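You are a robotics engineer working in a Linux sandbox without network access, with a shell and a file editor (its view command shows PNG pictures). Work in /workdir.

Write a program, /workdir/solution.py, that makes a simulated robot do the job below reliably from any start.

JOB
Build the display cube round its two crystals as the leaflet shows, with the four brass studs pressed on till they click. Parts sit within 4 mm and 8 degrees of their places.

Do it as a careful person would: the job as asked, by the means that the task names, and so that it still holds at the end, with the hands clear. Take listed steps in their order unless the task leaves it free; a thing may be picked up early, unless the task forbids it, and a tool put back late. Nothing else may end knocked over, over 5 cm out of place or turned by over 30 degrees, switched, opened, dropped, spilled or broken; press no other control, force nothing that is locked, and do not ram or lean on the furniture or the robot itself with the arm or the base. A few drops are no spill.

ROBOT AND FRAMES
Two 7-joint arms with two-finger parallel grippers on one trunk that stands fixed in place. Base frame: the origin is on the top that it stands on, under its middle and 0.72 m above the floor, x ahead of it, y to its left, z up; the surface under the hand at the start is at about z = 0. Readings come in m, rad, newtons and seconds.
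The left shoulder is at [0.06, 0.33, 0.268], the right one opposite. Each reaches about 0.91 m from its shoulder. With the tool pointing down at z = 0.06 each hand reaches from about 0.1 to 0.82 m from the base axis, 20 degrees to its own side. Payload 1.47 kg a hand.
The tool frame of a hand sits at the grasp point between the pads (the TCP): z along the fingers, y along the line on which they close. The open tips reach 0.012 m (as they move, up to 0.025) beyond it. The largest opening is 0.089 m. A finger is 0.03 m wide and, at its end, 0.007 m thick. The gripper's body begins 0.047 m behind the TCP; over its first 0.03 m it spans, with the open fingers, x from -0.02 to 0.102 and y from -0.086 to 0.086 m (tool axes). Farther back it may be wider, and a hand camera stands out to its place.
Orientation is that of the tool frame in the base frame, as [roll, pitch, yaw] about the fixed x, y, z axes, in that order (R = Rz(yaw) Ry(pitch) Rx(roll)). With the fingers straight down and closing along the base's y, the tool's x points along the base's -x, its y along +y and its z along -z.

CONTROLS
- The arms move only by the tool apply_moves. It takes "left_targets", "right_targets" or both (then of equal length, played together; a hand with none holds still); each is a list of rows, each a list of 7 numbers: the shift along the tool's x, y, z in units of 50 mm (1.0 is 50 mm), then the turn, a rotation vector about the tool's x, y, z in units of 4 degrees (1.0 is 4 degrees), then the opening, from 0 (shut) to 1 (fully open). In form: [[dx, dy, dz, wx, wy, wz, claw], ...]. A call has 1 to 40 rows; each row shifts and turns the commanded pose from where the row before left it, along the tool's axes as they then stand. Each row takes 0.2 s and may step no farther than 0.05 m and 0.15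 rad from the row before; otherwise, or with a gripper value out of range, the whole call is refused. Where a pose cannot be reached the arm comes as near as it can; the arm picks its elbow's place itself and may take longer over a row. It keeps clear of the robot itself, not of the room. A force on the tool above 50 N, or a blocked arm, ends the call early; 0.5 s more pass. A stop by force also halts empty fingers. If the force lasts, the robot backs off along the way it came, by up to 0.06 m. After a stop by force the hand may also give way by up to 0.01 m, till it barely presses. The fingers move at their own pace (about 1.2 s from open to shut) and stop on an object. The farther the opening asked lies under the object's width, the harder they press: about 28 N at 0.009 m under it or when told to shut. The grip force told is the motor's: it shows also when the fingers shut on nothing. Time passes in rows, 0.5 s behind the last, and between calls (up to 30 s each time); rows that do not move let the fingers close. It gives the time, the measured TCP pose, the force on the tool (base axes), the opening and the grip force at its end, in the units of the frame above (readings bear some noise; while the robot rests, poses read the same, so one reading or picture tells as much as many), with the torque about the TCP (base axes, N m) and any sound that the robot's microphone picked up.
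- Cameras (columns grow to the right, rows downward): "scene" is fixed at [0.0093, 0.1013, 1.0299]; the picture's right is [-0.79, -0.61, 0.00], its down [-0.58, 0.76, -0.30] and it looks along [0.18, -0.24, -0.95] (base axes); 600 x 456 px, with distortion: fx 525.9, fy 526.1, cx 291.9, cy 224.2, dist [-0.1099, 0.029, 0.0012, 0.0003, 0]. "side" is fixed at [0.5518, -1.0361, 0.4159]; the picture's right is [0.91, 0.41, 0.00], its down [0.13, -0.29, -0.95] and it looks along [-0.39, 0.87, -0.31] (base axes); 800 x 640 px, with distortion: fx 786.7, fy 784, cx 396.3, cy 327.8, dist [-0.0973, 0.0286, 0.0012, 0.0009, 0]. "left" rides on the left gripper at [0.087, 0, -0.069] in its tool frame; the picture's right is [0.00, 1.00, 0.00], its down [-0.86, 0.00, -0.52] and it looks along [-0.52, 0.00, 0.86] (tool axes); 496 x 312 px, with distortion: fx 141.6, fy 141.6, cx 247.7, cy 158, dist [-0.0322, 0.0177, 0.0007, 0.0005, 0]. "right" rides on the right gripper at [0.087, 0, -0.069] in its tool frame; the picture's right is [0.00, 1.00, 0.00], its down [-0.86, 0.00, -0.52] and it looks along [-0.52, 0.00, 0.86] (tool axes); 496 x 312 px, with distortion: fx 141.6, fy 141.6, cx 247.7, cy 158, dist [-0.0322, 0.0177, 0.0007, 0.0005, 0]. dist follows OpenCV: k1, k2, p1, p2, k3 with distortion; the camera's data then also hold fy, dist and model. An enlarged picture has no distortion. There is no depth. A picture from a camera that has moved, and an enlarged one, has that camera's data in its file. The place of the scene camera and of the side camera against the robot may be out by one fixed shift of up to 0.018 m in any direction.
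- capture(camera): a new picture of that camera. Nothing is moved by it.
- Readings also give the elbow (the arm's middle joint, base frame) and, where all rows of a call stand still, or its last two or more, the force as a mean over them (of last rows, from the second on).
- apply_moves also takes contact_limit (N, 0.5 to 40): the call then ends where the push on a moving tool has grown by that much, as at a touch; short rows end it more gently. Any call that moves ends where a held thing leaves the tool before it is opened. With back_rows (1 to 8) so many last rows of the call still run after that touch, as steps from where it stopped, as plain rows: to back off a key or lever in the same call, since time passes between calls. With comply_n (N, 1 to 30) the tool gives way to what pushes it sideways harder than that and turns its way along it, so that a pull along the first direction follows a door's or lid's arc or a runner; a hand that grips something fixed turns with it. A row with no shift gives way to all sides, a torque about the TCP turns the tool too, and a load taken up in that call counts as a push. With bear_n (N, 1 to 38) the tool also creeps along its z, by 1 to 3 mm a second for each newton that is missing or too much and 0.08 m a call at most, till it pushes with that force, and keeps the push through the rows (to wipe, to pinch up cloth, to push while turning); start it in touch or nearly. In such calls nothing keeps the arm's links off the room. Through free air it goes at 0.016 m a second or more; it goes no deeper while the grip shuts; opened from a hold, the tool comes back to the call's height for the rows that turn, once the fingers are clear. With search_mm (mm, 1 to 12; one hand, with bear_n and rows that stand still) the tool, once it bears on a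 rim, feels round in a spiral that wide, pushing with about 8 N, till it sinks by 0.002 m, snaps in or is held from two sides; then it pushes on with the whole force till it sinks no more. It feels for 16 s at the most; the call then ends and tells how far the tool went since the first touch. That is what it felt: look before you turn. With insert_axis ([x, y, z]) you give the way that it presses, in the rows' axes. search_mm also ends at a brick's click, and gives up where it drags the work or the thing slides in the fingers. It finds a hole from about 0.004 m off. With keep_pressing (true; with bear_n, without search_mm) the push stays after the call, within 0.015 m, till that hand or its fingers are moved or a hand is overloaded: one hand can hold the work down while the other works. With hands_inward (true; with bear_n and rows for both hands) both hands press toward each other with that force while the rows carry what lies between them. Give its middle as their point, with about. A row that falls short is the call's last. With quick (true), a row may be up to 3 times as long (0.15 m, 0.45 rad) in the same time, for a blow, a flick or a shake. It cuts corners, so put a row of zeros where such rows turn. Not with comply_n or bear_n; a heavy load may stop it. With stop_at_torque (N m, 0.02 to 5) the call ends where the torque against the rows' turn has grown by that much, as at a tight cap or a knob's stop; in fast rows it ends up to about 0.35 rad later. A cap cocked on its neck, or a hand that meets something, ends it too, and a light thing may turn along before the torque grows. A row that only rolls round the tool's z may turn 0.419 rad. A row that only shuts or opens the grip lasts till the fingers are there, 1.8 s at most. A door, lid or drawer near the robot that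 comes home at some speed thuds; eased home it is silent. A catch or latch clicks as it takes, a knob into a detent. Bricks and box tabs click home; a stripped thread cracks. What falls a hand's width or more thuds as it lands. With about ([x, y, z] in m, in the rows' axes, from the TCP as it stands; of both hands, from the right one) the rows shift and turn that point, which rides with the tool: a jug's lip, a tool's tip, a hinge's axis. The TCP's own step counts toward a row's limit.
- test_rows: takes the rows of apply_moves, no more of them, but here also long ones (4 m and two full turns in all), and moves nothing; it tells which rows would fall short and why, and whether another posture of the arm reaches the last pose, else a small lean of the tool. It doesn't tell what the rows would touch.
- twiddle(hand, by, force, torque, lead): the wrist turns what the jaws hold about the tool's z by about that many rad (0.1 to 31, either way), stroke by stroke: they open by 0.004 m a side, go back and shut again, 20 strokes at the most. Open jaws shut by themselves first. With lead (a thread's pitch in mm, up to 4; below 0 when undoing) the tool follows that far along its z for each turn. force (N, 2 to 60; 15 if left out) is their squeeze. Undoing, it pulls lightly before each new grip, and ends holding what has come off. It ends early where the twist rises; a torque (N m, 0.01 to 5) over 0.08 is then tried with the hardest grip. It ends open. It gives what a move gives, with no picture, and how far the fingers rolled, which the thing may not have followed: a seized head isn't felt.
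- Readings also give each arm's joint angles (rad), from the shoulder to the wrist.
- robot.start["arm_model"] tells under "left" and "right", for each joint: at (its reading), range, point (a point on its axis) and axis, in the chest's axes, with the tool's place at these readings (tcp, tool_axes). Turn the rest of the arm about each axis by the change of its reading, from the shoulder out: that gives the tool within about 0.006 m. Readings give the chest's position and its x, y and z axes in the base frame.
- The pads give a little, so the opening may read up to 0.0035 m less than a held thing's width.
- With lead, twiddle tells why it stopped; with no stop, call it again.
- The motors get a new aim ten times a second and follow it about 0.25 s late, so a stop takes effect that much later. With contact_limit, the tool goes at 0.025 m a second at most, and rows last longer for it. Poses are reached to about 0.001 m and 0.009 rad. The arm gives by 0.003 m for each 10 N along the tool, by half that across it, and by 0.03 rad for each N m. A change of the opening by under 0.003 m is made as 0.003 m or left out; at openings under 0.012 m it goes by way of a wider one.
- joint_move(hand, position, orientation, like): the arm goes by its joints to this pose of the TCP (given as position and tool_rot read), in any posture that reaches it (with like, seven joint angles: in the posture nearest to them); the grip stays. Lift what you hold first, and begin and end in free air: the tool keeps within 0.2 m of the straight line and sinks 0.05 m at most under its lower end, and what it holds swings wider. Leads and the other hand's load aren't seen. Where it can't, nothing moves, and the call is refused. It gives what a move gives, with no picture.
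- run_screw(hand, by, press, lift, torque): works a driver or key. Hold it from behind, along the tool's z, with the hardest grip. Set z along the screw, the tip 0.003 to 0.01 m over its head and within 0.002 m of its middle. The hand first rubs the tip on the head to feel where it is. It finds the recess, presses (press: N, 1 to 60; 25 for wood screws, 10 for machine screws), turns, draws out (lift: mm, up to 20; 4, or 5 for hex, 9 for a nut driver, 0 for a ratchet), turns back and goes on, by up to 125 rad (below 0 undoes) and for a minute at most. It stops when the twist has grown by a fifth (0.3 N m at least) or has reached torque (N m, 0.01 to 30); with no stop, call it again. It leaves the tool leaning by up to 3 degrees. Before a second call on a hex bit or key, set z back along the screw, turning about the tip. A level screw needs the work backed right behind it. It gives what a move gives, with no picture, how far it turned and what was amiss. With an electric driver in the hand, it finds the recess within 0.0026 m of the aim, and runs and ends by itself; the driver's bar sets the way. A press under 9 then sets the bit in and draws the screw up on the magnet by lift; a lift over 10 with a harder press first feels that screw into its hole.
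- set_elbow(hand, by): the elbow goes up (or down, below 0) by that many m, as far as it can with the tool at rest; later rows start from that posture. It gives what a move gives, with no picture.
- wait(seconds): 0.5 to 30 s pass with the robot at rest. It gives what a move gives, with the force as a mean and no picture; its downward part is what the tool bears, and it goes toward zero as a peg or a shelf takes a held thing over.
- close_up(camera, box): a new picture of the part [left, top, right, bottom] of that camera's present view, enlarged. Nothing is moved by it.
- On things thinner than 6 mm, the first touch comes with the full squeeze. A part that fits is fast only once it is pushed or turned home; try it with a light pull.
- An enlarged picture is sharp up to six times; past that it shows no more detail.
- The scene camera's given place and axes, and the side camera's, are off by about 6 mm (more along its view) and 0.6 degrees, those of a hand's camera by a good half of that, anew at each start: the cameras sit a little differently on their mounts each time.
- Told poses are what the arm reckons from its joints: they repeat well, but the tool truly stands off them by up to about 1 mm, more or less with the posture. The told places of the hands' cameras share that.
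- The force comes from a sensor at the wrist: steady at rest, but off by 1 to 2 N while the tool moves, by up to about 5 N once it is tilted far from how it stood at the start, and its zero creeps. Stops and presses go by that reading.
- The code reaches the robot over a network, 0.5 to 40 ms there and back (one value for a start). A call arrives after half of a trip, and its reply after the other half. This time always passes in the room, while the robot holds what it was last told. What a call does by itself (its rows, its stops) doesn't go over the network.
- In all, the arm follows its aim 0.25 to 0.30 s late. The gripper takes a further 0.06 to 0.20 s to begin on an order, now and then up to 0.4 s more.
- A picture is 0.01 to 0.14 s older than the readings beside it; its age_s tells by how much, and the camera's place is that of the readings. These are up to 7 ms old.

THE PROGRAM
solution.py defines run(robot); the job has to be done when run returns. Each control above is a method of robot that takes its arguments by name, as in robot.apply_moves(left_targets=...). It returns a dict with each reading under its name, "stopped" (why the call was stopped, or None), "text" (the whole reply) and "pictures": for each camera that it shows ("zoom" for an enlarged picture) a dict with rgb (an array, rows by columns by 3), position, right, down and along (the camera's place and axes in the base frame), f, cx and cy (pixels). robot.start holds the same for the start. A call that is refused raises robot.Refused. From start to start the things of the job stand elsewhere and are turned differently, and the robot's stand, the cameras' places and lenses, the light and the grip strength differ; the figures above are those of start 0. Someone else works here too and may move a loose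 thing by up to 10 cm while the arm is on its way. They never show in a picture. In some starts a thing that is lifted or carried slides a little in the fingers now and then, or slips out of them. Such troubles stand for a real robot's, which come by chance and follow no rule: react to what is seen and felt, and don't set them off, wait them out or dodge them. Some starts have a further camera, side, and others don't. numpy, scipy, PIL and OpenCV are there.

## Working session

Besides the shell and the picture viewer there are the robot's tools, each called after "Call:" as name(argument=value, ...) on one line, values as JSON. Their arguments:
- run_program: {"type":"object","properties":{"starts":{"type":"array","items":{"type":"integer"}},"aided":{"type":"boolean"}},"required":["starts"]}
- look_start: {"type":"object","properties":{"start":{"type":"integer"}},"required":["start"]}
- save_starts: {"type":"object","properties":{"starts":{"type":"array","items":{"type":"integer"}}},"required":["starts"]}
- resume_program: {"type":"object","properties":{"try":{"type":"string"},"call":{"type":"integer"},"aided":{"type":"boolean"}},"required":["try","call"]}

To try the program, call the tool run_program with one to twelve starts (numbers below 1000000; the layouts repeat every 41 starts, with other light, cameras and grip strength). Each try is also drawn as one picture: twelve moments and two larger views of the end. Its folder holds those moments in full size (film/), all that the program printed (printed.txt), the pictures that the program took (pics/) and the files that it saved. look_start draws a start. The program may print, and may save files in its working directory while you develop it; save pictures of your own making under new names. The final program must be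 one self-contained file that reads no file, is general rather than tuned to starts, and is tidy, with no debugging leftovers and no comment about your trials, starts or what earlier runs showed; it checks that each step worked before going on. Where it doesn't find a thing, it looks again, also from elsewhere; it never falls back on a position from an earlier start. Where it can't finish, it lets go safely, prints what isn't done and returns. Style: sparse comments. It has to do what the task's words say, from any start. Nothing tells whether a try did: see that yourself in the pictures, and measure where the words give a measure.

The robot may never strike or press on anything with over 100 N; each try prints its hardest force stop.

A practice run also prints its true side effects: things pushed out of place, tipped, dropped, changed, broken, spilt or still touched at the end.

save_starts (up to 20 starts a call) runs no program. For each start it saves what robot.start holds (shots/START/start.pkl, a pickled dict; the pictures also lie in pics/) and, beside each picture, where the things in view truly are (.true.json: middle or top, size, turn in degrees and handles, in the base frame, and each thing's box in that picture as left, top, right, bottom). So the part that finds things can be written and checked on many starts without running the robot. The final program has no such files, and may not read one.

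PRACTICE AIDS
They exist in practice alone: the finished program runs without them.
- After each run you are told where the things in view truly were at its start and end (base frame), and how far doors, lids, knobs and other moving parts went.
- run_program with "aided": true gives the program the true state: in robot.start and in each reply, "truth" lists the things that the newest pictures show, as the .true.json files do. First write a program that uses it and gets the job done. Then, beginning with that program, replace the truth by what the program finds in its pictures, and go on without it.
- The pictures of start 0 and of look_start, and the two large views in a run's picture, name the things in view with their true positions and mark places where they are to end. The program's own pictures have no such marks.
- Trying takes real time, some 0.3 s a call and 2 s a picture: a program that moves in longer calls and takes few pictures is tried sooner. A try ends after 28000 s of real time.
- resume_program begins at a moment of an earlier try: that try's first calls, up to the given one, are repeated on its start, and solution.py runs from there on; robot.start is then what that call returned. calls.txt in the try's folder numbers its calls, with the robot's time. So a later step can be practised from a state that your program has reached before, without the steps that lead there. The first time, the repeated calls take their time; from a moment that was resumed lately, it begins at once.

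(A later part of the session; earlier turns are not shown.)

```bash
cd /workdir; cat src/a_kin.py src/dbg.py src/b_plan.py
```

```text
"""Builds the display cube: crystals, mirror, side panes, clips, top pane, studs."""
from collections import namedtuple

import cv2
import numpy as np
from scipy.optimize import least_squares
from scipy.spatial.transform import Rotation

# ---------------------------------------------------------------- geometry

HANDS = ("left", "right")
UP = np.array([0.0, 0.0, 1.0])


class Trouble(Exception):
    """A step that could not be done as planned."""


class Lost(Trouble):
    """A thing is not where it was last seen."""

    def __init__(self, part):
        super().__init__(f"the {part.kind.name} is not where it was")
        self.part = part


def vec(*v):
    return np.array(v, float)


def norm(v):
    return np.linalg.norm(v, axis=-1)


def rot(v):
    return Rotation.from_rotvec(v).as_matrix()


def rotvec(R):
    return Rotation.from_matrix(R).as_rotvec()


def rz(a):
    return rot([0, 0, a])


def wrap(a, period=2 * np.pi):
    return (a + period / 2) % period - period / 2


def frame(p=(0, 0, 0), R=None):
    T = np.eye(4)
    T[:3, 3] = p
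    if R is not None:
        T[:3, :3] = R
    return T


def flat(x, y, yaw=0.0, z=0.0):
    return frame((x, y, z), rz(yaw))


def inv(T):
    return frame(-T[:3, :3].T @ T[:3, 3], T[:3, :3].T)


def put(T, points):
    return np.asarray(points, float) @ T[:3, :3].T + T[:3, 3]


def moved(T, d):
    return frame(T[:3, 3] + d, T[:3, :3])


def nudge(x):
    return frame(x[:3], rot(x[3:6]))


def yaw_of(T):
    return np.arctan2(T[1, 0], T[0, 0])


def lean_of(T):
    return np.arccos(np.clip(T[2, 2], -1, 1))


def down(yaw, tilt=0.0):
    """Fingers down, camera looking toward yaw; a tilt above 0 raises the camera and turns it downward."""
    return rz(yaw) @ np.diag([-1.0, 1.0, -1.0]) @ rot([0, tilt, 0])


# ---------------------------------------------------------------- arm model

# The right arm with all joints at zero, from its shoulder; the left arm is its mirror image.
JOINT_AT = vec([0, 0, 0], [0, 0, 0], [0, 0, .293], [.0525, 0, .293], [-.025, 0, .6355], [-.025, 0, .6355],
               [-.101, 0, .7325])
TOOL_ZERO = frame((-.101, 0, .8823), np.diag([-1.0, -1.0, 1.0]))
LINK_BALLS = vec(  # link, x, y, z, radius
    [1, 0, 0, -.08, .049], [1, 0, -.005, 0, .055],
    [2, 0, .07, 0, .053], [2, 0, .07, .057, .051], [2, 0, .07, .115, .053], [2, 0, .01, .11, .05],
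    [2, 0, 0, .17, .047],
    [3, .008, .005, .235, .047], [3, .05, .022, .293, .053],
    [4, .05, -.06, .293, .053], [4, .012, -.06, .337, .049], [4, -.022, -.06, .378, .052],
    [4, -.025, 0, .38, .048], [4, -.025, 0, .43, .045],
    [5, -.025, 0, .477, .046], [5, -.025, -.04, .525, .042], [5, -.025, -.055, .578, .04],
    [5, -.025, -.052, .635, .046],
    [6, -.025, .012, .635, .05], [6, -.065, .01, .635, .048], [6, -.101, 0, .632, .05],
    [6, -.101, 0, .69, .046], [6, -.158, 0, .62, .024])
LINK = LINK_BALLS[:, 0].astype(int)


class Kinematics:
    def __init__(self, hand, start):
        model = start["arm_model"][hand]
        self.shoulder = np.round(vec(*model["point"][0]) + start["chest position"], 3)
        self.mirror = vec(1, -1 if hand == "left" else 1, 1)
        self.low, self.high = np.array(model["range"]).T

    def chain(self, q):
        """Turn and shift of every link for many postures, in the unmirrored shoulder frame."""
        n = len(q)
        R, t = np.tile(np.eye(3), (n, 1, 1)), np.zeros((n, 3))
        Rs, ts = [R], [t]
        cos, sin = np.cos(q), np.sin(q)
        for j in range(7):
            a, b = (2, 0) if j % 2 else (0, 1)
            new = R.copy()
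            c, s = cos[:, j, None], sin[:, j, None]
            new[:, :, a] = c * R[:, :, a] + s * R[:, :, b]
            new[:, :, b] = c * R[:, :, b] - s * R[:, :, a]
            t = t + (R - new) @ JOINT_AT[j]
            R = new
            Rs.append(R)
            ts.append(t)
        return np.stack(Rs, 1), np.stack(ts, 1)

    def tools(self, R, t):
        m = self.mirror
        T = np.tile(np.eye(4), (len(R), 1, 1))
        T[:, :3, :3] = (R[:, 7] @ TOOL_ZERO[:3, :3]) * np.outer(m, m)
        T[:, :3, 3] = (R[:, 7] @ TOOL_ZERO[:3, 3] + t[:, 7]) * m + self.shoulder
        return T

    def fk(self, q):
        T = self.tools(*self.chain(np.atleast_2d(q)))
        return T if np.ndim(q) > 1 else T[0]

    def balls(self, q):
        R, t = self.chain(np.atleast_2d(q))
        c = np.einsum("nkij,kj->nki", R[:, LINK], LINK_BALLS[:, 1:4]) + t[:, LINK]
        return c * self.mirror + self.shoulder, self.tools(R, t)

    def ik(self, goals, seeds, steps=40, slack=0.06):
        """Damped least squares from each seed to its goal; gives the postures and which arrived."""
        m = self.mirror
        q = np.array(seeds, float).reshape(-1, 7)
        goals = np.broadcast_to(goals, (len(q), 4, 4))
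        gR = goals[:, :3, :3] * np.outer(m, m) @ TOOL_ZERO[:3, :3]
        gp = (goals[:, :3, 3] - self.shoulder) * m
        done = np.zeros(len(q), bool)
        for _ in range(steps):
            k = np.flatnonzero(~done)
            R, t = self.chain(q[k])
            p = R[:, 7] @ TOOL_ZERO[:3, 3] + t[:, 7]
            e = np.hstack([gp[k] - p, .3 * rotvec(gR[k] @ R[:, 7].transpose(0, 2, 1))])
            size = norm(e)
            done[k] = size < 5e-5
            if done.all():
                break
            axes = np.stack([R[:, j, :, 1 if j % 2 else 2] for j in range(7)], 1)
            at = np.einsum("nkij,kj->nki", R[:, :7], JOINT_AT) + t[:, :7]
            J = np.concatenate([np.cross(axes, p[:, None] - at), .3 * axes], 2)
            pull = np.einsum("nji,ni->nj", J, e)
            J[((q[k] <= self.low + slack) & (pull < 0)) | ((q[k] >= self.high - slack) & (pull > 0))] = 0
            H = J.transpose(0, 2, 1) @ J + (1e-5 + .1 * size ** 2)[:, None, None] * np.eye(6)
            dq = (J @ np.linalg.solve(H, e[..., None]))[..., 0]
            dq *= np.minimum(1, .6 / (np.abs(dq).max(1) + 1e-9))[:, None]
            q[k] = np.clip(q[k] + dq, self.low + slack, self.high - slack)
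        return q, done

np.set_printoptions(precision=4,suppress=True,linewidth=170)  # DEBUG
def log(*a):  # DEBUG
    with open('log.txt','a') as f: print(*a,file=f)  # DEBUG
TRUTH=[[]]  # DEBUG
TN={'plinth':'cube plinth','mirror':'mirror pane','clip':'chrome clip','stud':'brass stud','rack':'pane holder'}  # DEBUG
def terr(kind,pose):  # DEBUG
    c=put(pose,[0,0,kind.height/2 if kind.name!='plinth' else .02]); T=[t for t in TRUTH[0] if t['name']==TN.get(kind.name,kind.name)]  # DEBUG
    if not T: return ''  # DEBUG
    t=min(T,key=lambda t:norm(t['centre']-c)); return 'TRUE%s t%d'%(np.round((t['centre']-c)@pose[:3,:3]*1e3,1),t['tilt'])  # DEBUG
def mm(T): return '[%.1f %.1f %.1f | %.1f %.1f %.1f]'%(*(T[:3,3]*1e3),*np.degrees(Rotation.from_matrix(T[:3,:3]).as_euler('xyz')))  # DEBUG
SNAP=[0]  # DEBUG
def snap(name,view,*items):  # DEBUG
    import pickle  # DEBUG
    im=view.rgb[...,::-1].copy()  # DEBUG
    for shape,pose in items:  # DEBUG
        for p in shape.shown(view,pose)[1]: cv2.circle(im,tuple(int(x) for x in p*16),10,(0,0,255),-1,cv2.LINE_AA,4)  # DEBUG
    SNAP[0]+=1; cv2.putText(im,'%d %s'%(SNAP[0],name),(4,14),0,.5,(0,255,255),1); cv2.imwrite('s%03d_%s.jpg'%(SNAP[0],name.replace(' ','_')),im)  # DEBUG
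    d={k:v for k,v in view.__dict__.items() if k not in('cache','arm')}; d['mount']=view.arm.mount.copy() if view.arm else None; d['hand']=view.arm.name if view.arm else None; d['poses']=[p for _,p in items]  # DEBUG
    pickle.dump(d,open('s%03d.pkl'%SNAP[0],'wb'))  # DEBUG
def keep(name,looks):  # DEBUG
    import pickle  # DEBUG
    pickle.dump([({k:v for k,v in l.view.__dict__.items() if k not in('cache','arm')},l.view.arm and l.view.arm.name,l.table) for l in looks],open(name+'.pkl','wb'))  # DEBUG


def tip_of(gap):
    """How far the finger tips reach past the TCP."""
    return np.sqrt(.055 ** 2 - (gap / 2 - .009) ** 2) - .030


def hand_balls(gap):
    tip, half = tip_of(gap), gap / 2
    wide = gap / MAX_GAP
    elbow = vec(.046 + .031 * wide, -.047 - .025 * wide ** 2)
    balls = [[.086, 0, -.079, .021], [.058, 0, -.102, .012], [-.04, 0, -.103, .026], [0, 0, -.15, .043]]
    for s in (-1, 1):
        balls += [[x, s * (half + .0035), tip - .0038, .0038] for x in (-.012, -.004, .004, .012)]
        balls += [[x, s * (half + .0085), tip - z, .0085] for x in (-.007, .007) for z in (.016, .03, .044)]
        balls += [[0, s * elbow[0], elbow[1], .013],
                  [0, s * (elbow[0] + half + .012) / 2, (elbow[1] + tip - .047) / 2, .013],
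                  [0, s * .017, -.112, .04], [.008, s * .025, -.07, .028], [-.008, s * .025, -.07, .028]]
    return vec(*balls)


def block(T, centre, size, round_=0.0):
    """An obstacle: a box with its upright edges rounded."""
    return inv(T @ frame(centre)), vec(*size) / 2, round_


def drum(T, z0, z1, radius):
    return block(T, (0, 0, (z0 + z1) / 2), (2 * radius, 2 * radius, z1 - z0), radius)


def distance(obstacle, points):
    back, half, r = obstacle
    d = np.abs(put(back, points)) - half
    x, y = d[..., 0] + r, d[..., 1] + r
    side = np.hypot(np.maximum(x, 0), np.maximum(y, 0)) + np.minimum(np.maximum(x, y), 0) - r
    z = d[..., 2]
    return np.hypot(np.maximum(side, 0), np.maximum(z, 0)) + np.minimum(np.maximum(side, z), 0)


def stand_blocks(shoulders):
    blocks = [drum(frame(), 0, .047, .049), drum(frame(), 0, .09, .04),
              block(frame(), (-.008, 0, .1), (.17, .054, .026), .005),
              drum(frame((.006, 0, .1), rot([0, -.22, 0])), 0, .8, .023),
              block(frame(), (-.13, 0, .8), (.16, .2, .16))]
    for x, y, _ in shoulders:
        blocks += [drum(flat(x, y), 0, .17, .048), drum(flat(x, y), 0, .013, .064),
                   block(flat(x, y), (-.06, 0, .03), (.07, .055, .04))]
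    return blocks


# ---------------------------------------------------------------- motion

MAX_GAP = .0888
JOINT_MARGIN = .16


class Space:
    """What one arm has to keep clear of, at one moment."""

    def __init__(self, arm, things, gap=None, load=None, margin=.004, other=None, alone=False):
        self.kin, self.things, self.margin = arm.kin, things, margin
        self.stand = arm.stand
        self.hand = hand_balls(arm.gap if gap is None else gap)
        self.fingers = len(self.hand)
        if load is not None:
            self.hand = np.vstack([self.hand, load])
        self.other = vec([0, 0, 9, 0]) if alone else arm.other.body(other)

    def hand_points(self, T):
        return np.einsum("nij,kj->nki", T[:, :3, :3], self.hand[:, :3]) + T[:, None, :3, 3]

    @staticmethod
    def apart(points, radii, blocks):
        room = np.full(len(points), 1.0)
        low, high = points.min((0, 1)), points.max((0, 1))
        for b in blocks:
            if distance(b, (low + high) / 2) < norm(high - low) / 2 + .12:
                room = np.minimum(room, (distance(b, points) - radii).min(1))
        return room

    def hand_room(self, T):
        """Clearance of the gripper and its load beyond the margin; below 0 is too close."""
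        points, r = self.hand_points(T), self.hand[:, 3]
        spare = np.where(r > .01, .004, 0) + self.margin
        floor = (points[..., 2] - r - np.where(r > .01, .008, 0))[:, :self.fingers].min(1)
        if self.margin > .005:
            floor = np.minimum(floor, (points[..., 2] - r).min(1) - self.margin)
        return np.minimum.reduce([self.apart(points, r + spare, self.things),
                                  self.apart(points, r + spare + .001, self.stand),
                                  np.where(floor > 0, 1, floor)])

    def room(self, q):
        q = np.atleast_2d(q)
        links, T = self.kin.balls(q)
        r = LINK_BALLS[:, 4]
        big = self.hand[:, 3] > .008
        moving = np.concatenate([links, self.hand_points(T)[:, big]], 1)
        size = np.r_[r, self.hand[big, 3]]
        index = np.r_[LINK, np.full(big.sum(), 7)]
        arm = LINK >= 2
        rooms = [self.hand_room(T), links[:, arm, 2].min(1) - .08,
                 self.apart(links[:, arm], r[arm] + .012, self.things),
                 self.apart(links[:, arm], r[arm] + .008, self.stand),
                 (norm(moving[:, :, None] - self.other[:, :3]) - size[:, None] - self.other[:, 3]).min((1, 2)) - .02]
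        for near, far in ((LINK <= 2, index >= 5), (LINK == 1, index == 4), ((LINK == 3) | (LINK == 4), index == 7)):
            gaps = norm(links[:, near, None] - moving[:, None, far]) - r[near, None] - size[far]
            rooms.append(gaps.min((1, 2)) - .008)
        return np.minimum.reduce(rooms)

    def postures(self, goals, now):
        """For each goal, clear postures that reach it: (goal's index, posture, cost), cheapest first."""
        kin = self.kin
        seeds, owner = [], []
        for i, T in enumerate(goals):
            x, y, _ = (put(T, [0, 0, -.24]) - kin.shoulder) * kin.mirror
            heading, reach = np.arctan2(y, x), np.hypot(x, y)
            lean, bend = np.interp(reach, [.1, .4, .7], [-.6, .1, 1.1]), np.interp(reach, [.1, .4, .7], [2.8, 2.1, .7])
            trials = [[heading - s, lean, s, bend, 0, 1.2, 0] for s in (0, .7, -.7)]
            trials += [[heading - s * .6, .9, s * 1.7, bend, -s * .9, 1.5, 0] for s in (1, -1)]
            seeds += trials + [now]
            owner += [i] * (len(trials) + 1)
        seeds, owner = np.array(seeds), np.array(owner)
        goals = np.array(goals)[owner]
        seeds[:, 0] = np.clip(wrap(seeds[:, 0]), -2.8, 2.8)
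        rel = kin.fk(seeds)[:, :3, :3].transpose(0, 2, 1) @ goals[:, :3, :3]
        roll = np.arctan2(rel[:, 1, 0] - rel[:, 0, 1], rel[:, 0, 0] + rel[:, 1, 1])
        seeds[:, 6] = np.clip(wrap(seeds[:, 6] + roll * kin.mirror[1]), -2.8, 2.8)
        q, ok = kin.ik(goals, seeds, slack=JOINT_MARGIN)
        ok &= (q[:, 3] > .5) & (q[:, 3] < 2.8) & (np.abs(q[:, 4]) < 2.2) & (np.abs(q[:, 2]) < 2.4) & (np.abs(q[:, 5]) > .15)
        q, owner = q[ok], owner[ok]
        if not len(q):
            return []
        room = self.room(q)
        edge = np.minimum(q - kin.low, kin.high - q).min(1)
        cost = (.06 * np.abs(q - now) @ vec(1, 1, 1, 1, .6, .6, .4) + .15 * np.abs(q[:, 2]) + .1 * np.abs(q[:, 4])
                + 25 * np.maximum(.025 - room, 0) + 2 * np.maximum(.4 - edge, 0) + np.maximum(.9 - q[:, 3], 0))
        return [(owner[k], q[k], cost[k]) for k in np.argsort(cost) if room[k] > 0]

    def slide(self, q, goal):
        """The posture after a straight move to goal, or None if that isn't clear."""
        start = self.kin.fk(q)
        steps = int(max(norm(goal[:3, 3] - start[:3, 3]) / .015, norm(turn_between(start, goal)) / .1)) + 1
        path = []
        for k in range(1, steps + 1):
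            new, ok = self.kin.ik(between(start, goal, k / steps), q, steps=12, slack=0)
            if not ok[0] or np.abs(new[0] - q).max() > .3:
                return None
            q = new[0]
            path.append(q)
        path = np.array(path)
        edge = np.minimum(path - self.kin.low, self.kin.high - path).min()
        return q if edge > JOINT_MARGIN - .05 and q[3] > .4 and self.room(path).min() > 0 else None

    def route(self, start, goal, rng):
        """Clear joint-space waypoints from start to goal, or None."""
        ends = np.minimum(self.room([start, goal]), 0) - .0005
        lowest = min(self.kin.fk([start, goal])[:, 2, 3].min() - .015, .2)

        def clear(a, b):
            n = int(np.abs(b - a) @ vec(.7, .7, .4, .5, .25, .3, .1) / .02) + 2
            q = np.linspace(a, b, n)
            need = np.minimum(np.where(norm(q - start) < .5, ends[0], 0), np.where(norm(q - goal) < .5, ends[1], 0))
            T = self.kin.fk(q)
            if T[:, 2, 2].max() > .3 or T[:, 2, 3].min() < lowest:
                return False
            return all((self.room(q[k::4]) >= need[k::4]).all() for k in range(min(4, n)))

        def shorten(path):
            out = [path[0]]
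            while len(path) > 1:
                k = next(k for k in range(len(path) - 1, 0, -1) if k == 1 or clear(path[0], path[k]))
                out.append(path[k])
                path = path[k:]
            return out

        def raised(q, dz):
            up, ok = self.kin.ik(moved(self.kin.fk(q), dz * UP), q, slack=JOINT_MARGIN)
            return up[0] if ok[0] else q

        if clear(start, goal):
            return [start, goal]
        for height in (.12, .18, .24, .32):
            path = [start, *(raised(q, max(height - self.kin.fk(q)[2, 3], 0)) for q in (start, goal)), goal]
            if all(clear(a, b) for a, b in zip(path, path[1:])):
                return shorten(path)
        trees = [([start], [-1]), ([goal], [-1])]
        low = np.maximum(np.minimum(start, goal) - .9, self.kin.low + JOINT_MARGIN)
        high = np.minimum(np.maximum(start, goal) + .9, self.kin.high - JOINT_MARGIN)

        def grow(tree, target, reach):
            k = int(np.argmin(norm(np.array(tree[0]) - target)))
            d = target - tree[0][k]
            new = tree[0][k] + d * min(1, reach / (norm(d) + 1e-9))
            if self.room(new)[0] <= 0 or not clear(tree[0][k], new):
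                return False
            tree[0].append(new)
            tree[1].append(k)
            return True

        def trace(tree):
            k, path = len(tree[0]) - 1, []
            while k >= 0:
                path.append(tree[0][k])
                k = tree[1][k]
            return path

        for n in range(700):
            a, b = trees[n % 2], trees[1 - n % 2]
            if grow(a, rng.uniform(low, high), rng.choice([.3, .6, 1.2])) and grow(b, a[0][-1], 99):
                return shorten(trace(trees[0])[::-1] + trace(trees[1])[1:])
        return None


def turn_between(A, B):
    return rotvec(A[:3, :3].T @ B[:3, :3])


def between(A, B, t):
    return frame(A[:3, 3] + t * (B[:3, 3] - A[:3, 3]), A[:3, :3] @ rot(t * turn_between(A, B)))
```

```bash
cd /workdir; cat src/c_arm.py src/d_view.py
```

```text
JOINT_STIFFNESS = 950.0
TOOL_GIVE = vec(.00015, .00015, .0003)


class Arm:
    def __init__(self, robot, name):
        self.robot, self.name = robot, name
        self.kin = Kinematics(name, robot.start)
        self.other = self.stand = self.load = None
        self.mount, self.bias = np.zeros(6), np.zeros(3)
        self.read(robot.start)
        self.aim = self.T
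        self.claw = self.gap / MAX_GAP
        self.lens = robot.start["pictures"][name]
        self.eye = inv(self.T) @ View(self.lens).T

    def read(self, reply):
        def get(key):
            return np.array(reply[f"{self.name}_{key}"], float)

        self.T = frame(get("position") - self.bias, Rotation.from_euler("xyz", get("tool_rot")).as_matrix())
        self.q, self.force, self.gap = get("joint angles"), get("force"), float(get("finger_gap"))
        self.reply = reply
        self.heard = " ".join(line for line in reply["text"].lower().splitlines() if line.startswith("heard"))
        return reply

    def body(self, q=None):
        """The arm and its gripper as balls: x, y, z, radius."""
        centres, T = self.kin.balls(self.q if q is None else q)
        grip = hand_balls(self.gap)
        return np.vstack([np.c_[centres[0], LINK_BALLS[:, 4]],
                          np.c_[put(T[0], grip[:, :3]), grip[:, 3]][grip[:, 3] > .008]])

    def rows(self, rows, **options):
        return self.read(self.robot.apply_moves(**{self.name + "_targets": rows}, **options))

    def steer(self, goal, step, rest=0, **options):
        start = self.aim
        n = int(max(norm(goal[:3, 3] - start[:3, 3]) / step, norm(turn_between(start, goal)) / .1)) + 1
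        n = min(n, 40 - rest)
        poses = [between(start, goal, k / n) for k in range(n + 1)] + [goal] * rest
        rows = [[*((inv(a) @ b)[:3, 3] / .05), *(turn_between(a, b) / np.radians(4)), self.claw]
                for a, b in zip(poses, poses[1:])]
        self.aim = self.unloaded(self.T, self.force) if self.rows(rows, **options)["stopped"] else goal

    def glide(self, goal, step=.02, **options):
        """A straight move; tells whether it ran to its end."""
        self.steer(goal, step, **options)
        return self.arrived(goal, self.reply)

    def arrived(self, goal, reply):
        there = norm(self.T[:3, 3] - goal[:3, 3]) < .002 + .0004 * norm(self.force)
        there = there and norm(turn_between(self.T, goal)) < .03 and not reply["stopped"]
        self.aim = goal if there else self.T
        return there

    def swing(self, path):
        """Follows joint-space waypoints in pieces short enough to be nearly straight."""
        for a, b in zip(path, path[1:]):
            for n in range(1, 12):
                q = np.linspace(a, b, 2 * n + 1)
                p = self.kin.fk(q)[:, :3, 3]
                if norm(p[1::2] - (p[:-1:2] + p[2::2]) / 2).max() < .025 and np.abs(b - a)[:6].max() / n < 1:
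                    break
            for like in q[2::2]:
                goal = self.kin.fk(like)
                try:
                    reply = self.read(self.robot.joint_move(
                        hand=self.name, position=goal[:3, 3].tolist(), like=like.tolist(),
                        orientation=Rotation.from_matrix(goal[:3, :3]).as_euler("xyz").tolist()))
                except self.robot.Refused as refusal:
                    log("refused", refusal, like)  # DEBUG
                    return False
                astray = norm(np.diff(self.kin.balls([self.q, like])[0][:, LINK > 2], axis=0)).max() > .05
                if not self.arrived(moved(goal, -self.bias), reply) or astray:
                    log("swing off", reply["stopped"], like, self.q)  # DEBUG
                    return False
        return True

    def grip(self, gap):
        self.claw = float(np.clip(gap / MAX_GAP, 0, 1))
        if self.rows([[0] * 6 + [self.claw]] * 2)["stopped"]:
            self.aim = self.T

    def unloaded(self, T, force):
        """The aim at which the springy arm stands at T while it bears this force."""
        poses = self.kin.fk(self.q + np.vstack([np.zeros(7), 1e-4 * np.eye(7)]))
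        J = np.hstack([poses[1:, :3, 3] - poses[0, :3, 3], rotvec(poses[1:, :3, :3] @ poses[0, :3, :3].T)]) / 1e-4
        give = J.T @ J[:, :3] @ force / JOINT_STIFFNESS
        give[:3] += T[:3, :3] @ (TOOL_GIVE * (force @ T[:3, :3]))
        return frame(T[:3, 3] - give[:3], rot(-give[3:]) @ T[:3, :3])

    def press(self, pose, force):
        """Bears straight down with about this force, over pose and at the height that the hand has reached."""
        self.steer(self.unloaded(moved(pose, (self.T[2, 3] - pose[2, 3]) * UP), force * UP), .002, 2)

    def feel_in(self, force):
        self.rows([[0] * 6 + [self.claw]] * 8, bear_n=force, insert_axis=(-self.T[2, :3]).tolist(), search_mm=3)
        self.aim = self.unloaded(self.T, self.force)

    def holding(self):
        return -.004 < self.gap - self.load.way.grip.width < .003 and self.gap > .0015

    def rest(self):
        return self.read(self.robot.wait(seconds=.5))

    def view(self, box=None):
        if box is None:
            picture = self.robot.capture(camera=self.name)["pictures"][self.name]
        else:
            picture = self.robot.close_up(camera=self.name, box=box)["pictures"]["zoom"]
        return View(picture, self)

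    def camera_at(self, T):
        """What the camera would see with the tool at T, without a picture."""
        view = View(self.lens, self)
        view.told, view.tool = T @ self.eye, T
        return view

    def zoom(self, points):
        """An enlarged picture that holds all the points."""
        return self.view(self.camera_at(self.T).box_round(points))


# ---------------------------------------------------------------- pictures

class View:
    def __init__(self, picture, arm=None):
        self.rgb, self.arm = picture["rgb"], arm
        axes = np.array([picture["right"], picture["down"], picture["along"]], float).T
        self.told = frame(picture["position"] - (arm.bias if arm else np.zeros(3)),
                          Rotation.from_matrix(axes).as_matrix())
        self.f = vec(picture["f"], picture.get("fy", picture["f"]))
        self.c = vec(picture["cx"], picture["cy"])
        self.dist = np.array(picture.get("dist", np.zeros(5)), float)
        self.size = vec(*self.rgb.shape[1::-1])
        self.tool, self.gap = (arm.T, arm.gap) if arm else (None, None)
        self.open = np.ones(self.rgb.shape[:2], bool)
        self.cache = {}

    @property
    def T(self):
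        return self.told @ nudge(self.arm.mount) if self.arm else self.told

    def pixels(self, points, T=None):
        p = put(inv(self.T if T is None else T), points)
        z = np.maximum(p[..., 2], 1e-4)
        x, y = np.clip(p[..., 0] / z, -2.4, 2.4), np.clip(p[..., 1] / z, -2.4, 2.4)
        k1, k2, p1, p2, _ = self.dist
        r2 = x * x + y * y
        g = 1 + k1 * r2 + k2 * r2 * r2
        uv = np.stack([x * g + 2 * p1 * x * y + p2 * (r2 + 2 * x * x),
                       y * g + p1 * (r2 + 2 * y * y) + 2 * p2 * x * y], -1) * self.f + self.c
        return np.where(p[..., 2:] > 1e-3, uv, -1e4)

    def rays(self, uv):
        K = vec([self.f[0], 0, self.c[0]], [0, self.f[1], self.c[1]], [0, 0, 1])
        xy = cv2.undistortPoints(np.array(uv, float).reshape(-1, 1, 2), K, self.dist)[:, 0]
        return np.c_[xy, np.ones(len(xy))] @ self.T[:3, :3].T

    def on_level(self, uv, z):
        d, o = self.rays(uv), self.T[:3, 3]
        return o + d * ((z - o[2]) / np.minimum(d[:, 2], -1e-3))[:, None]

    def inside(self, uv, border=2):
        u, v = np.moveaxis(np.clip(uv, 0, self.size - 1).astype(int), -1, 0)
        return ((uv > border) & (uv < self.size - 1 - border)).all(-1) & self.open[v, u]

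    def box_round(self, points):
        uv = np.clip(self.pixels(points), 0, self.size - 1)
        share = min(max(((uv.max(0) - uv.min(0) + 4) / self.size).max(), 1 / 6), .98)
        half = share * self.size / 2
        middle = np.clip((uv.max(0) + uv.min(0)) / 2, half, self.size - half)
        return [float(v) for v in (*(middle - half), *(middle + half))]

    def chroma(self):
        """Log red/green and blue/green of each pixel."""
        if "chroma" not in self.cache:
            level = np.log(cv2.GaussianBlur(self.rgb.astype(np.float32), (0, 0), .7) + 14)
            self.cache["chroma"] = level[..., 0] - level[..., 1], level[..., 2] - level[..., 1]
        return self.cache["chroma"]

    def layer(self, cue):
        if cue == "any":
            return self.rgb.astype(np.float32) * .7
        if cue == "bright":
            return self.rgb.astype(np.float32).mean(2, keepdims=True)
        red, blue = self.chroma()
        return {"teal": -90 * red, "purple": 45 * (red + blue), "warm": 70 * (red - blue)}[cue][..., None]

    def slopes(self, cue, blur):
        """Smoothed gradients, scaled so that a step edge reads about its height."""
        if (cue, blur) not in self.cache:
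            layer = cv2.GaussianBlur(self.layer(cue), (0, 0), blur)
            gain = 2.5 * np.hypot(blur, 1) / 8
            self.cache[cue, blur] = [np.atleast_3d(cv2.Sobel(layer, -1, dx, 1 - dx, scale=gain)) for dx in (1, 0)]
        return self.cache[cue, blur]

    def edge_strength(self, cue, blur, uv, normal):
        """The step in the cue, across and along lines with these normals; uv is lines x samples x 2."""
        u, v = uv[..., 0].astype(np.float32), uv[..., 1].astype(np.float32)
        gx, gy = (cv2.remap(g, u, v, cv2.INTER_LINEAR).reshape(*u.shape, -1) for g in self.slopes(cue, blur))
        nx, ny = normal.astype(np.float32).T[:, :, None, None]
        across, along = gx * nx + gy * ny, gx * ny - gy * nx
        across = np.sqrt((across * across).sum(-1)) if cue == "any" else np.maximum(-across[..., 0], 0)
        return across, np.sqrt((along * along).sum(-1))


# ---------------------------------------------------------------- shapes

def oblong(sx, sy, z, x=0.0, y=0.0):
    return vec([-sx, -sy, 0], [sx, -sy, 0], [sx, sy, 0], [-sx, sy, 0]) / 2 + [x, y, z]


def circle(r, z, x=0.0, y=0.0, n=32):
    a = np.arange(n) * 2 * np.pi / n
    return np.c_[x + r * np.cos(a), y + r * np.sin(a), np.full(n, z)]


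def unit(v):
    return v / np.maximum(norm(v), 1e-12)[..., None]


class Solid:
    """A convex body through a stack of level rings."""

    def __init__(self, *rings):
        r = self.rings = np.array(rings)
        side = unit(np.cross(np.roll(r, -1, 1)[:-1] - r[:-1], r[1:] - r[:-1]))
        cap = np.tile(UP, (1, r.shape[1], 1))
        self.faces = np.concatenate([-cap, side, cap])
        self.normals = np.vstack([side.reshape(-1, 3), -UP, UP])
        self.offsets = (r.reshape(-1, 3) @ self.normals.T).max(0)

    def hides(self, points, eye):
        start, end = points @ self.normals.T - self.offsets + 2e-4, eye @ self.normals.T - self.offsets + 2e-4
        t = start / np.where(np.abs(start - end) < 1e-12, 1e-12, start - end)
        enter, leave = np.where(start > end, t, 0).max(1), np.where(start < end, t, 1).min(1)
        return np.maximum(enter, 0) < np.minimum(leave, 1)

    def edges(self, cue, creases=False, lowest=0):
        """Rows of: start, end, the two faces' normals, which way is out, shown as outline only, cue."""
        r, f, n = self.rings, self.faces, self.rings.shape[1]
        rows = [(r[i, k], r[i, (k + 1) % n], f[i, k], f[i + 1, k], f[i, k] + f[i + 1, k], not creases, cue)
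                for i in range(lowest, len(r)) for k in range(n)]
        return rows + [(r[i, k], r[i + 1, k], f[i + 1, k], f[i + 1, k - 1], f[i + 1, k] + f[i + 1, k - 1],
                        n > 4 or not creases, cue) for i in range(len(r) - 1) for k in range(n)]


def brick(sx, sy, z0, z1, x=0.0, y=0.0):
    return Solid(oblong(sx, sy, z0, x, y), oblong(sx, sy, z1, x, y))


def turned(*profile, x=0.0, y=0.0):
    return Solid(*[circle(r, z, x, y) for r, z in profile])


def loop(ring, cue, sign=1):
    """The edge of a patch that faces up and has more (or less) of the cue than what lies round it."""
    return [(a, b, UP, UP, sign * np.cross(b - a, UP), False, cue) for a, b in zip(ring, np.roll(ring, -1, 0))]


class Shape:
    def __init__(self, solids, edges, spacing, clear=(), least=1):
        self.solids = solids
        rows = [(a + (b - a) * (k + .5) / n, unit(b - a), *rest) for a, b, *rest in edges
                for n in [max(int(norm(b - a) / spacing), least)] for k in range(n)]
        self.points, self.along, self.face_a, self.face_b, self.out, self.outline, self.cue = map(np.array, zip(*rows))
        self.corners = np.vstack([s.rings.reshape(-1, 3) for s in [*solids, *clear]])
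        self.bulk = brick(*np.ptp(self.corners, axis=0)[:2], 0, self.corners[:, 2].max()) if solids else clear[0]

    def shown(self, view, pose, screens=()):
        """The edge points in sight: their indices, pixels and outward normals in the picture."""
        eye = put(inv(pose), view.T[:3, 3])
        sight = eye - self.points
        a, b = (self.face_a * sight).sum(1) > 0, (self.face_b * sight).sum(1) > 0
        k = np.flatnonzero(np.where(self.outline, a ^ b, a | b))
        world = put(pose, self.points[k])
        uv = view.pixels(world)
        keep = view.inside(uv)
        for solid in self.solids:
            keep &= ~solid.hides(self.points[k], eye)
        for solid, T in [*screens, *gripper_screens(view)]:
            keep &= ~solid.hides(put(inv(T), world), put(inv(T), view.T[:3, 3]))
        along = view.pixels(world + 1e-4 * self.along[k] @ pose[:3, :3].T) - uv
        normal = unit(along[:, ::-1] * [1, -1])
        out = view.pixels(world + 1e-4 * unit(self.out[k]) @ pose[:3, :3].T) - uv
        normal *= np.where((normal * out).sum(1) < 0, -1, 1)[:, None]
        keep &= norm(along) > .25e-4 * view.f[0] / norm(sight[k])
        return k[keep], uv[keep], normal[keep]


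def gripper_screens(view):
    if view.tool is None:
        return []
    if "gripper" not in view.cache:
        tip, half = tip_of(view.gap), view.gap / 2
        solids = [brick(.072, .108, -.16, -.05)]
        for s in (-1, 1):
            solids += [brick(.031, .0075, tip - .055, tip + .001, y=s * (half + .004)),
                       brick(.034, .032, -.06, tip - .046, y=s * (half + .019)),
                       brick(.024, .019, tip - .06, tip - .007, y=s * (half + .0095))]
        view.cache["gripper"] = [(s, view.tool) for s in solids]
    return view.cache["gripper"]


def sweep(shape, views, pose, reach, step, turns=(0.0,), screens=(), axes=(0, 1)):
    """The best of a grid of shifts along two of the pose's axes and turns about the third; gives score and pose."""
    grids = [np.arange(-round(r / step), round(r / step) + 1) * step for r in np.broadcast_to(reach, 2)]
    shifts = np.stack(np.meshgrid(*grids), -1).reshape(-1, 2) @ pose[:3, list(axes)].T
    best = (0.0, pose)
    for turn in turns:
        trial = pose @ frame(R=rot(turn * np.eye(3)[3 - sum(axes)]))
        score, count = np.zeros(len(shifts)), np.zeros(len(shifts))
        for view in views:
            k, _, normal = shape.shown(view, trial, screens)
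            stride = 1 + len(k) // 130
            k, normal = k[::stride], normal[::stride]
            blur = float(np.clip(round(.55 * step * view.f[0] / norm(pose[:3, 3] - view.T[:3, 3])), 1, 8))
            for cue in set(shape.cue[k]):
                m = shape.cue[k] == cue
                uv = view.pixels(put(trial, shape.points[k[m]])[:, None] + shifts)
                across, along = view.edge_strength(cue, blur, uv, normal[m])
                seen = stride * view.inside(uv)
                score += (seen * across ** 2 / (across ** 2 + 6 * along ** 2 + 18 ** 2)).sum(0)
                count += seen.sum(0)
        score /= np.maximum(count, max(.8 * count.max(), 12))
        if score.max() > best[0]:
            best = (score.max(), moved(trial, shifts[score.argmax()]))
    return best


def match(shape, view, pose, window, screens=()):
    """Picture edges within window (m) of the shape's: points, pixels, normals, and how many were sought."""
    k, uv, normal = shape.shown(view, pose, screens)
    if not len(k):
        return np.zeros((0, 3)), uv, normal, 0
    span = max(window * view.f[0] / norm(put(pose, shape.points[k].mean(0)) - view.T[:3, 3]), 2.0)
    offsets = np.linspace(-span, span, 2 * int(span * 1.5) + 3)
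    found, good = np.zeros(len(k)), np.zeros(len(k), bool)
    for cue in set(shape.cue[k]):
        m = shape.cue[k] == cue
        across, along = view.edge_strength(cue, 1.0, uv[m, None] + offsets[:, None] * normal[m, None], normal[m])
        a, b, c = across[:, :-2], across[:, 1:-1], across[:, 2:]
        peak = (b >= a) & (b > c) & (b > 7) & (b > 1.6 * along[:, 1:-1])
        worth = np.where(peak, np.sqrt(b) * np.exp(-(offsets[1:-1] / span) ** 2), 0)
        row, j = np.arange(len(b)), worth.argmax(1)
        a, b, c = a[row, j], b[row, j], c[row, j]
        found[m] = offsets[j + 1] + (offsets[1] - offsets[0]) * .5 * (c - a) / np.maximum(2 * b - a - c, 1e-6)
        good[m] = worth.max(1) > 0
    return shape.points[k][good], (uv + found[:, None] * normal)[good], normal[good], len(k)


def misfit(view, pose, matches, T=None):
    points, uv, normal, _ = matches
    return ((view.pixels(put(pose, points), T) - uv) * normal).sum(1)


def fit(shape, views, pose, give, windows=(.002, .0012, .0007), screens=()):
    """Aligns the shape's edges with the pictures; give is the spread of the pose's six errors, in its own axes.

    Gives the pose and the share of the edge points that found an edge."""
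    give, x = vec(*give), np.zeros(6)
    for window in windows:
        found = [(v, match(shape, v, pose @ nudge(x * give), window, screens), v.T) for v in views]
        found = [f for f in found if len(f[1][0]) >= 4]
        if not found:
            return pose, 0.0

        def errors(x):
            return np.concatenate([misfit(v, pose @ nudge(x * give), m, T) for v, m, T in found])

        scale = np.concatenate([np.full(len(m[0]), max(.3 * window * v.f[0] / norm(pose[:3, 3] - T[:3, 3]), .7))
                                for v, m, T in found])
        e = errors(x)
        J = np.stack([(errors(x + 1e-3 * d) - e) / 1e-3 for d in np.eye(6)], 1)
        dx = np.zeros(6)
        for _ in range(8):
            w = min(.5, 40 / len(e)) / (1 + ((e + J @ dx) / scale) ** 2) ** 2
            dx = -np.linalg.solve(J.T @ (w[:, None] * J) + np.eye(6), J.T @ (w * e) + x)
        x = x + dx
    hits = (np.abs(e + J @ dx) < 2 * scale).sum()
    return pose @ nudge(x * give), hits / max(sum(m[3] for _, m, _ in found), 20)
```

```bash
cd /workdir; cat src/e_parts.py src/f_world.py
```

```text
# ---------------------------------------------------------------- the kit

FLOOR, RIM = .018, .04  # heights of the plinth's top and of its channels
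RING_X, RING_Y = .031, -.008
SIDE_X, BACK_Y, TAB_Y = .0782, .0555, .032
GLASS, PANE_HEIGHT, MIRROR_HEIGHT = .005, .1, .112
CLIP_BODY, CLIP_TOP = .016, .03
RACK_FLOOR = .01
LEAFLET = frame((0, -.0955, 0), rot([1.08, 0, 0]))  # its face: x across, y up the page


def plinth_shape():
    slab = brick(.199, .135, 0, FLOOR)
    channels = [brick(.012, .0976, FLOOR, RIM, x=x) for x in (-SIDE_X, SIDE_X)]
    channels.append(brick(.1366, .012, FLOOR, RIM, y=BACK_Y))
    edges = slab.edges("any", lowest=1)[:4] + [e for c in channels for e in loop(c.rings[1], "bright")]
    for x in (-RING_X, RING_X):
        edges += loop(circle(.0172, .0251, x, RING_Y), "bright") + loop(circle(.0135, .0251, x, RING_Y), "bright", -1)
    return Shape(channels + [slab], edges, .0031)


def tall_shape(d=(.01285,.009,.0144,.0306,.0122,.0514,.001,.0697)):
    body = turned(*np.reshape(d,(-1,2)))
    return Shape([body, turned((.0125, 0), (.0125, .009))], body.edges("purple", lowest=1), .002)


def squat_shape(d=(.012,.0093,.0188,.0212,.0187,.0315,.009,.0426)):
    body = turned(*np.reshape(d,(-1,2)))
    return Shape([body, turned((.0125, 0), (.0125, .009))], body.edges("warm", lowest=1), .002)


def stud_shape(d=(.00615,.0021,.008,.011,.0055,.0157)):
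    body = turned((d[0], 0), (d[2], d[1]), (d[2], d[3]), (d[4], d[5]))
    return Shape([body], body.edges("warm") + loop(body.rings[-1], "any"), .0012)


def clip_shape(d=(.0132,.02,.016,.0025,.026,.0008,.03)):
    body, pin = brick(d[0], d[1], 0, d[2]), turned((d[3], d[2]), (d[3], d[4]), (d[5], d[6]))
    return Shape([body, pin], body.edges("any", lowest=1) + loop(body.rings[1], "any") + pin.edges("any",lowest=3)
                 + loop(circle(d[5], d[6], n=8), "any"), .001)


def side_shape(d=(.005,.09,.1,.032,.012,.1076,.1088)):
    GLASS,W,H,TAB_Y,tw,t1,t2=d
    tabs = [Solid(oblong(GLASS, tw, H, y=y), oblong(GLASS, tw, t1, y=y), oblong(.003, tw-.002, t2, y=y)) for y in (-TAB_Y, TAB_Y)]
    pane = brick(GLASS, W, .024, H)
    edges = [e for t in tabs for e in t.edges("teal", lowest=1)] + loop(pane.rings[1], "teal") + pane.edges("teal", lowest=2)
    return Shape(tabs, edges, .002, [pane])


def mirror_shape(d=(.005,.13,.112)):
    pane = brick(d[0], d[1], .024, d[2])
    return Shape([pane], loop(pane.rings[1], "teal") + pane.edges("teal", lowest=2), .0025)


def top_shape(d=(.188,.104,.078,.032,.0061,.01,.025,.008,.027)):
    pane, knob = brick(d[0], d[1], 0, GLASS), turned((.008, GLASS), (d[5], .01), (d[5], d[6]), (d[7], d[8]))
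    edges = pane.edges("teal") + loop(knob.rings[-1], "any")
    edges += [e for x in (-d[2], d[2]) for y in (-d[3], d[3]) for e in loop(circle(d[4], GLASS, x, y), "bright", -1)]
    return Shape([knob], edges, .004, [pane])


def rack_shape():
    board = brick(.19, .26, 0, RACK_FLOOR)
    return Shape([board], board.edges("warm"), .006)


def leaflet_shape():
    page, normal = put(LEAFLET, oblong(.421, .299, 0, y=.1495)), LEAFLET[:3, 2]
    edges = [(a, b, normal, normal, np.cross(b - a, normal), False, "any") for a, b in zip(page, np.roll(page, -1, 0))]
    return Shape([], edges, .012, [Solid(oblong(.42, .193, 0), oblong(.42, .01, .265, y=.05))])


class Kind:
    """body: boxes as size x, size y, from z, to z, rounding; depth: how far the part sinks into its place."""

    def __init__(self, name, shape, body, count=1, depth=0.0, grips=(), spare_grips=()):
        self.name, self.shape, self.body, self.count = name, shape, body, count
        self.depth, self.grips, self.spare_grips = depth, grips, spare_grips
        self.height = max(b[3] for b in body)
        self.radius = max(np.hypot(b[0] / 2 - b[4], b[1] / 2 - b[4]) + b[4] for b in body)
        self.round = body[0][4] > 0
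        self.upright_pane = self.height > .1 > self.radius
        self.lift = max(self.height + .015, .06)
        self.tilts = (0, .25, -.25, .5) if self.upright_pane else (0, .2, -.2)

    def balls(self):
        grids = [np.meshgrid(*[np.linspace(a, b, int((b - a) / .02) + 2)
                               for a, b in ((-x / 2 + r / 2, x / 2 - r / 2), (-y / 2 + r / 2, y / 2 - r / 2),
                                            (z0 + .004, z1))], [.0085]) for x, y, z0, z1, r in self.body]
        return np.vstack([np.stack(g, -1).reshape(-1, 4) for g in grids])


# The hand's yaw on the part (None for any), the part's width there, heights of the finger tips and the grip's middle.
Grip = namedtuple("Grip", "yaw width tips hold")
ACROSS, ALONG = np.pi / 2, 0.0

PLINTH = Kind("plinth", plinth_shape(), [(.2, .136, 0, .025, 0)])
RACK = Kind("rack", rack_shape(), [(.19, .26, 0, .028, 0)])
SHEET = Kind("leaflet", leaflet_shape(), [(.42, .193, 0, .265, 0)])
TALL = Kind("tall crystal", tall_shape(), [(.029, .029, 0, .07, .0145)], 1, .007, [Grip(None, .0285, .016, .033)])
SQUAT = Kind("squat crystal", squat_shape(), [(.038, .038, 0, .043, .019)], 1, .007, [Grip(None, .0375, .013, .028)])
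MIRROR = Kind("mirror", mirror_shape(), [(GLASS, .13, 0, MIRROR_HEIGHT, 0)], 1, .022, [Grip(ACROSS, GLASS, .076, .096)])
SIDE = Kind("side pane", side_shape(), [(GLASS, .09, 0, .109, 0)], 2, .022, [Grip(ACROSS, GLASS, .066, .086)])
CLIP = Kind("clip", clip_shape(), [(.0132, .02, 0, CLIP_BODY, 0), (.005, .005, 0, CLIP_TOP, .0025)], 4, .009,
            [Grip(ACROSS, .0132, .003, .01), Grip(ALONG, .02, .003, .01)], [Grip(None, .005, .018, .024)])
TOP = Kind("top pane", top_shape(), [(.188, .104, 0, GLASS, 0), (.02, .02, 0, .027, .01)], 1, .014,
           [Grip(ACROSS, .022, .008, .018)], [Grip(None, .022, .008, .018)])
STUD = Kind("stud", stud_shape(), [(.016, .016, 0, .016, .008)], 4, .009, [Grip(None, .016, .0025, .009)])


class Part:
    def __init__(self, kind, pose):
        self.kind, self.pose = kind, pose
        self.placed = False

    @property
    def at(self):
        return self.pose[:3, 3]

    def corners(self):
        return put(self.pose, self.kind.shape.corners)

    def blocks(self):
        T = self.pose
        if self.kind is SHEET:
            return [block(T @ LEAFLET, (0, .14, -.076), (.43, .33, .16))]
        blocks = [block(T, (0, 0, (z0 + z1) / 2), (x, y, z1 - z0), r) for x, y, z0, z1, r in self.kind.body]
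        if self.kind is PLINTH:
            blocks += [block(T, (x, 0, RIM / 2), (.012, .097, RIM)) for x in (-SIDE_X, SIDE_X)]
            blocks += [block(T, (0, BACK_Y, RIM / 2), (.136, .012, RIM))]
        return blocks


def grasp(grip, yaw, tilt):
    """The tool's pose in the part's frame; a tilted hand takes a low part nearer to the fingers' lower corner."""
    R = down(yaw, tilt)
    aside = .009 * min(abs(tilt) / .5, 1) if grip.hold - grip.tips < .012 else 0.0
    back = (grip.hold - grip.tips - (.015 - aside) * np.sin(abs(tilt))) / np.cos(tilt)
    return frame(grip.hold * UP - R @ vec(-np.sign(tilt) * aside, 0, tip_of(grip.width) - back), R)


# ---------------------------------------------------------------- the work place

# tool: the tool in the part's frame; away: the straight way out from there; posture: the arm at that way's far end.
Way = namedtuple("Way", "cost arm grip yaw tilt tool away opening posture")


class Bench:
    """The robot, the things round it, and the ways to reach them."""

    def __init__(self, robot):
        self.robot = robot
        self.arms = left, right = [Arm(robot, name) for name in HANDS]
        left.other, right.other = right, left
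        left.stand = right.stand = self.stand = stand_blocks([arm.kin.shoulder for arm in self.arms])
        self.parts, self.builders = [], []
        self.rng = np.random.default_rng(0)

    def every(self, kind):
        return [p for p in self.parts if p.kind is kind]

    def the(self, kind):
        return next(iter(self.every(kind)), None)

    def blinds(self, view, posture=None):
        """The robot as balls that may hide things from this camera."""
        balls = [[.006 - .224 * z, 0, .1 + z, .034] for z in np.arange(0, .7, .03)]
        balls += [[-.14, 0, .8, .09], [0, 0, .02, .056], [0, 0, .07, .05]]
        balls += [[x, 0, .1, .036] for x in (-.07, -.035, .03, .055)]
        for arm in self.arms:
            x, y, _ = arm.kin.shoulder
            balls += [[x, y, z, .056] for z in (.04, .08, .12, .16)] + [[x, y, 0, .07], [x - .065, y, .025, .04]]
            balls += list((arm.body(posture)[:len(LINK)] if arm is view.arm else arm.body()) + [0, 0, 0, .008])
            if arm.load:
                load, T = arm.load.part.kind.balls(), view.tool if arm is view.arm else arm.T
                balls += list(np.c_[put(T @ arm.load.pose, load[:, :3]), load[:, 3] + .005])
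        balls = np.array(balls)
        return balls[norm(balls[:, :3] - view.T[:3, 3]) > balls[:, 3] + .01]

    def walls(self):
        """Bounds the work place, which lies before the leaflet: what is behind and beside it is kept clear of."""
        blocks = [block(frame(), (-1.35, 0, 0), (2, 6, 4))]
        if self.the(SHEET) is None:
            return blocks + [block(frame(), (1.6, 0, 0), (2, 6, 4)), block(frame(), (0, 1.47, 0), (6, 2, 4))]
        T = self.the(SHEET).pose
        left = min(-.6, put(inv(T), self.arms[0].kin.shoulder)[0] - .14)
        return blocks + [block(T, (0, 1.1, 0), (6, 2, 4)), block(T, (left - 1, 0, 0), (2, 6, 4)),
                         block(T, (1.66, 0, 0), (2, 3, .32)), block(T, (1.55, 0, 0), (2, .26, .62))]

    def obstacles(self, without=None, above=0.0):
        blocks = [b for p in self.parts if p is not without for b in p.blocks()] + self.walls()
        return [b for b in blocks if inv(b[0])[2, 3] + np.abs(b[0][:3, 2]) @ b[1] > above]

    def resting(self, arm):
        """A folded posture, turned as far out of the other arm's way as the room allows."""
        q = np.tile(vec(0, -.5, 0, 1.9, 0, 1.74, 0), (9, 1))
        q[:, 0] = np.linspace(-1.2, .4, 9)
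        space = Space(arm, self.obstacles(), MAX_GAP, alone=True)
        return q[np.argmax(np.minimum(space.room(q), .012))]

    def way(self, arm, part, pose, grip, yaws, tilt, tight=False):
        """The best way for this hand to come in on the part standing at pose, or None."""
        opening = grip.width + (.009 if tight else .016)
        space = Space(arm, self.obstacles(part, pose[2, 3] + grip.tips - .001), opening,
                      margin=.0015 if tight else .004, other=self.resting(arm.other))
        tools = np.array([grasp(grip, yaw, tilt) for yaw in yaws])
        free = np.flatnonzero(space.hand_room(pose @ tools) > 0)
        if not len(free) or norm(pose[:2, 3] - arm.kin.shoulder[:2]) > .9:
            return None
        for i, q, cost in space.postures(pose @ tools[free], arm.q)[:10]:
            goal = pose @ tools[free[i]]
            slanted = [-goal[:3, 2]] if abs(tilt) > .25 and not (part.placed or part.kind.upright_pane) else []
            for direction in [UP] + slanted:
                away = part.kind.lift * direction
                outside = space.slide(q, moved(goal, away))
                if outside is not None:
                    return Way(cost, arm, grip, yaws[free[i]], tilt, tools[free[i]], away, opening, outside)
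        return None

    @staticmethod
    def yaws(yaw, tight=False):
        return np.linspace(0, 2 * np.pi, 24 if tight else 12, False) if yaw is None else [yaw, yaw + np.pi]

    def carry_plan(self, part, target, arms, tight=False, relay=False):
        """The best way to pick the part such that the same grip can also set it down at target."""
        kind, best, price = part.kind, None, np.inf
        for tilt in (0, .3, -.3, .55, .8, 1) if relay else kind.tilts:
            for arm in arms:
                for rank, grip in enumerate([*kind.grips, *(kind.spare_grips if relay else ())]):
                    extra = 2 * abs(tilt) + .5 * rank
                    pick = extra + .4 < price and self.way(arm, part, part.pose, grip, self.yaws(grip.yaw, tight),
                                                           tilt, tight)
                    if not pick or pick.cost + extra + .2 > price:
                        continue
                    place = self.way(arm, part, target, grip, self.yaws(None if relay else grip.yaw), tilt, tight)
                    if place and pick.cost + place.cost + extra < price:
                        best, price = pick, pick.cost + place.cost + extra
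        return best

    def free_spots(self, part):
        """Open places on the table, the roomiest near the plinth first."""
        x, y = np.meshgrid(np.arange(-.42, .48, .02), np.arange(-.5, -.14, .02))
        spots = put(self.the(SHEET).pose, np.c_[x.ravel(), y.ravel(), np.full(x.size, .004)])
        room = np.min([distance(b, spots) for b in self.obstacles(part) + self.stand], 0) - part.kind.radius
        folded = np.min([norm(spots[:, :2] - at) for at in ([0, 0], *[a.kin.shoulder[:2] for a in self.arms])], 0)
        worth = np.minimum(room, .06) + .3 * np.minimum(folded, .22) - .05 * norm(spots - self.the(PLINTH).at)
        chosen = []
        for k in np.argsort(-worth):
            if room[k] > .02 and all(norm(spots[k] - c) > .05 for c in chosen):
                chosen.append(spots[k])
        return [flat(*c[:2]) for c in chosen[:6]]

    def relay_plan(self, part, target, tight):
        """For a part that no one grip can bring to its place: a way to pick it, and a spot to take it from anew."""
        home = part.pose
        for spot in self.free_spots(part):
            part.pose = spot
            onward = self.carry_plan(part, target, self.builders)
            part.pose = home
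            pick = onward and self.carry_plan(part, spot, self.arms, tight, relay=True)
            if pick:
                return pick, spot
        return None, None

    def plan(self, part, target):
        """A way to pick the part, and the spot where it must first be set down, if any."""
        for tight in (False, True):
            pick, spot = self.carry_plan(part, target, self.builders, tight), None
            if not pick and not part.kind.upright_pane:
                pick, spot = self.relay_plan(part, target, tight)
            if pick:
                return pick, spot
        raise Trouble(f"no hand can take the {part.kind.name}")
```

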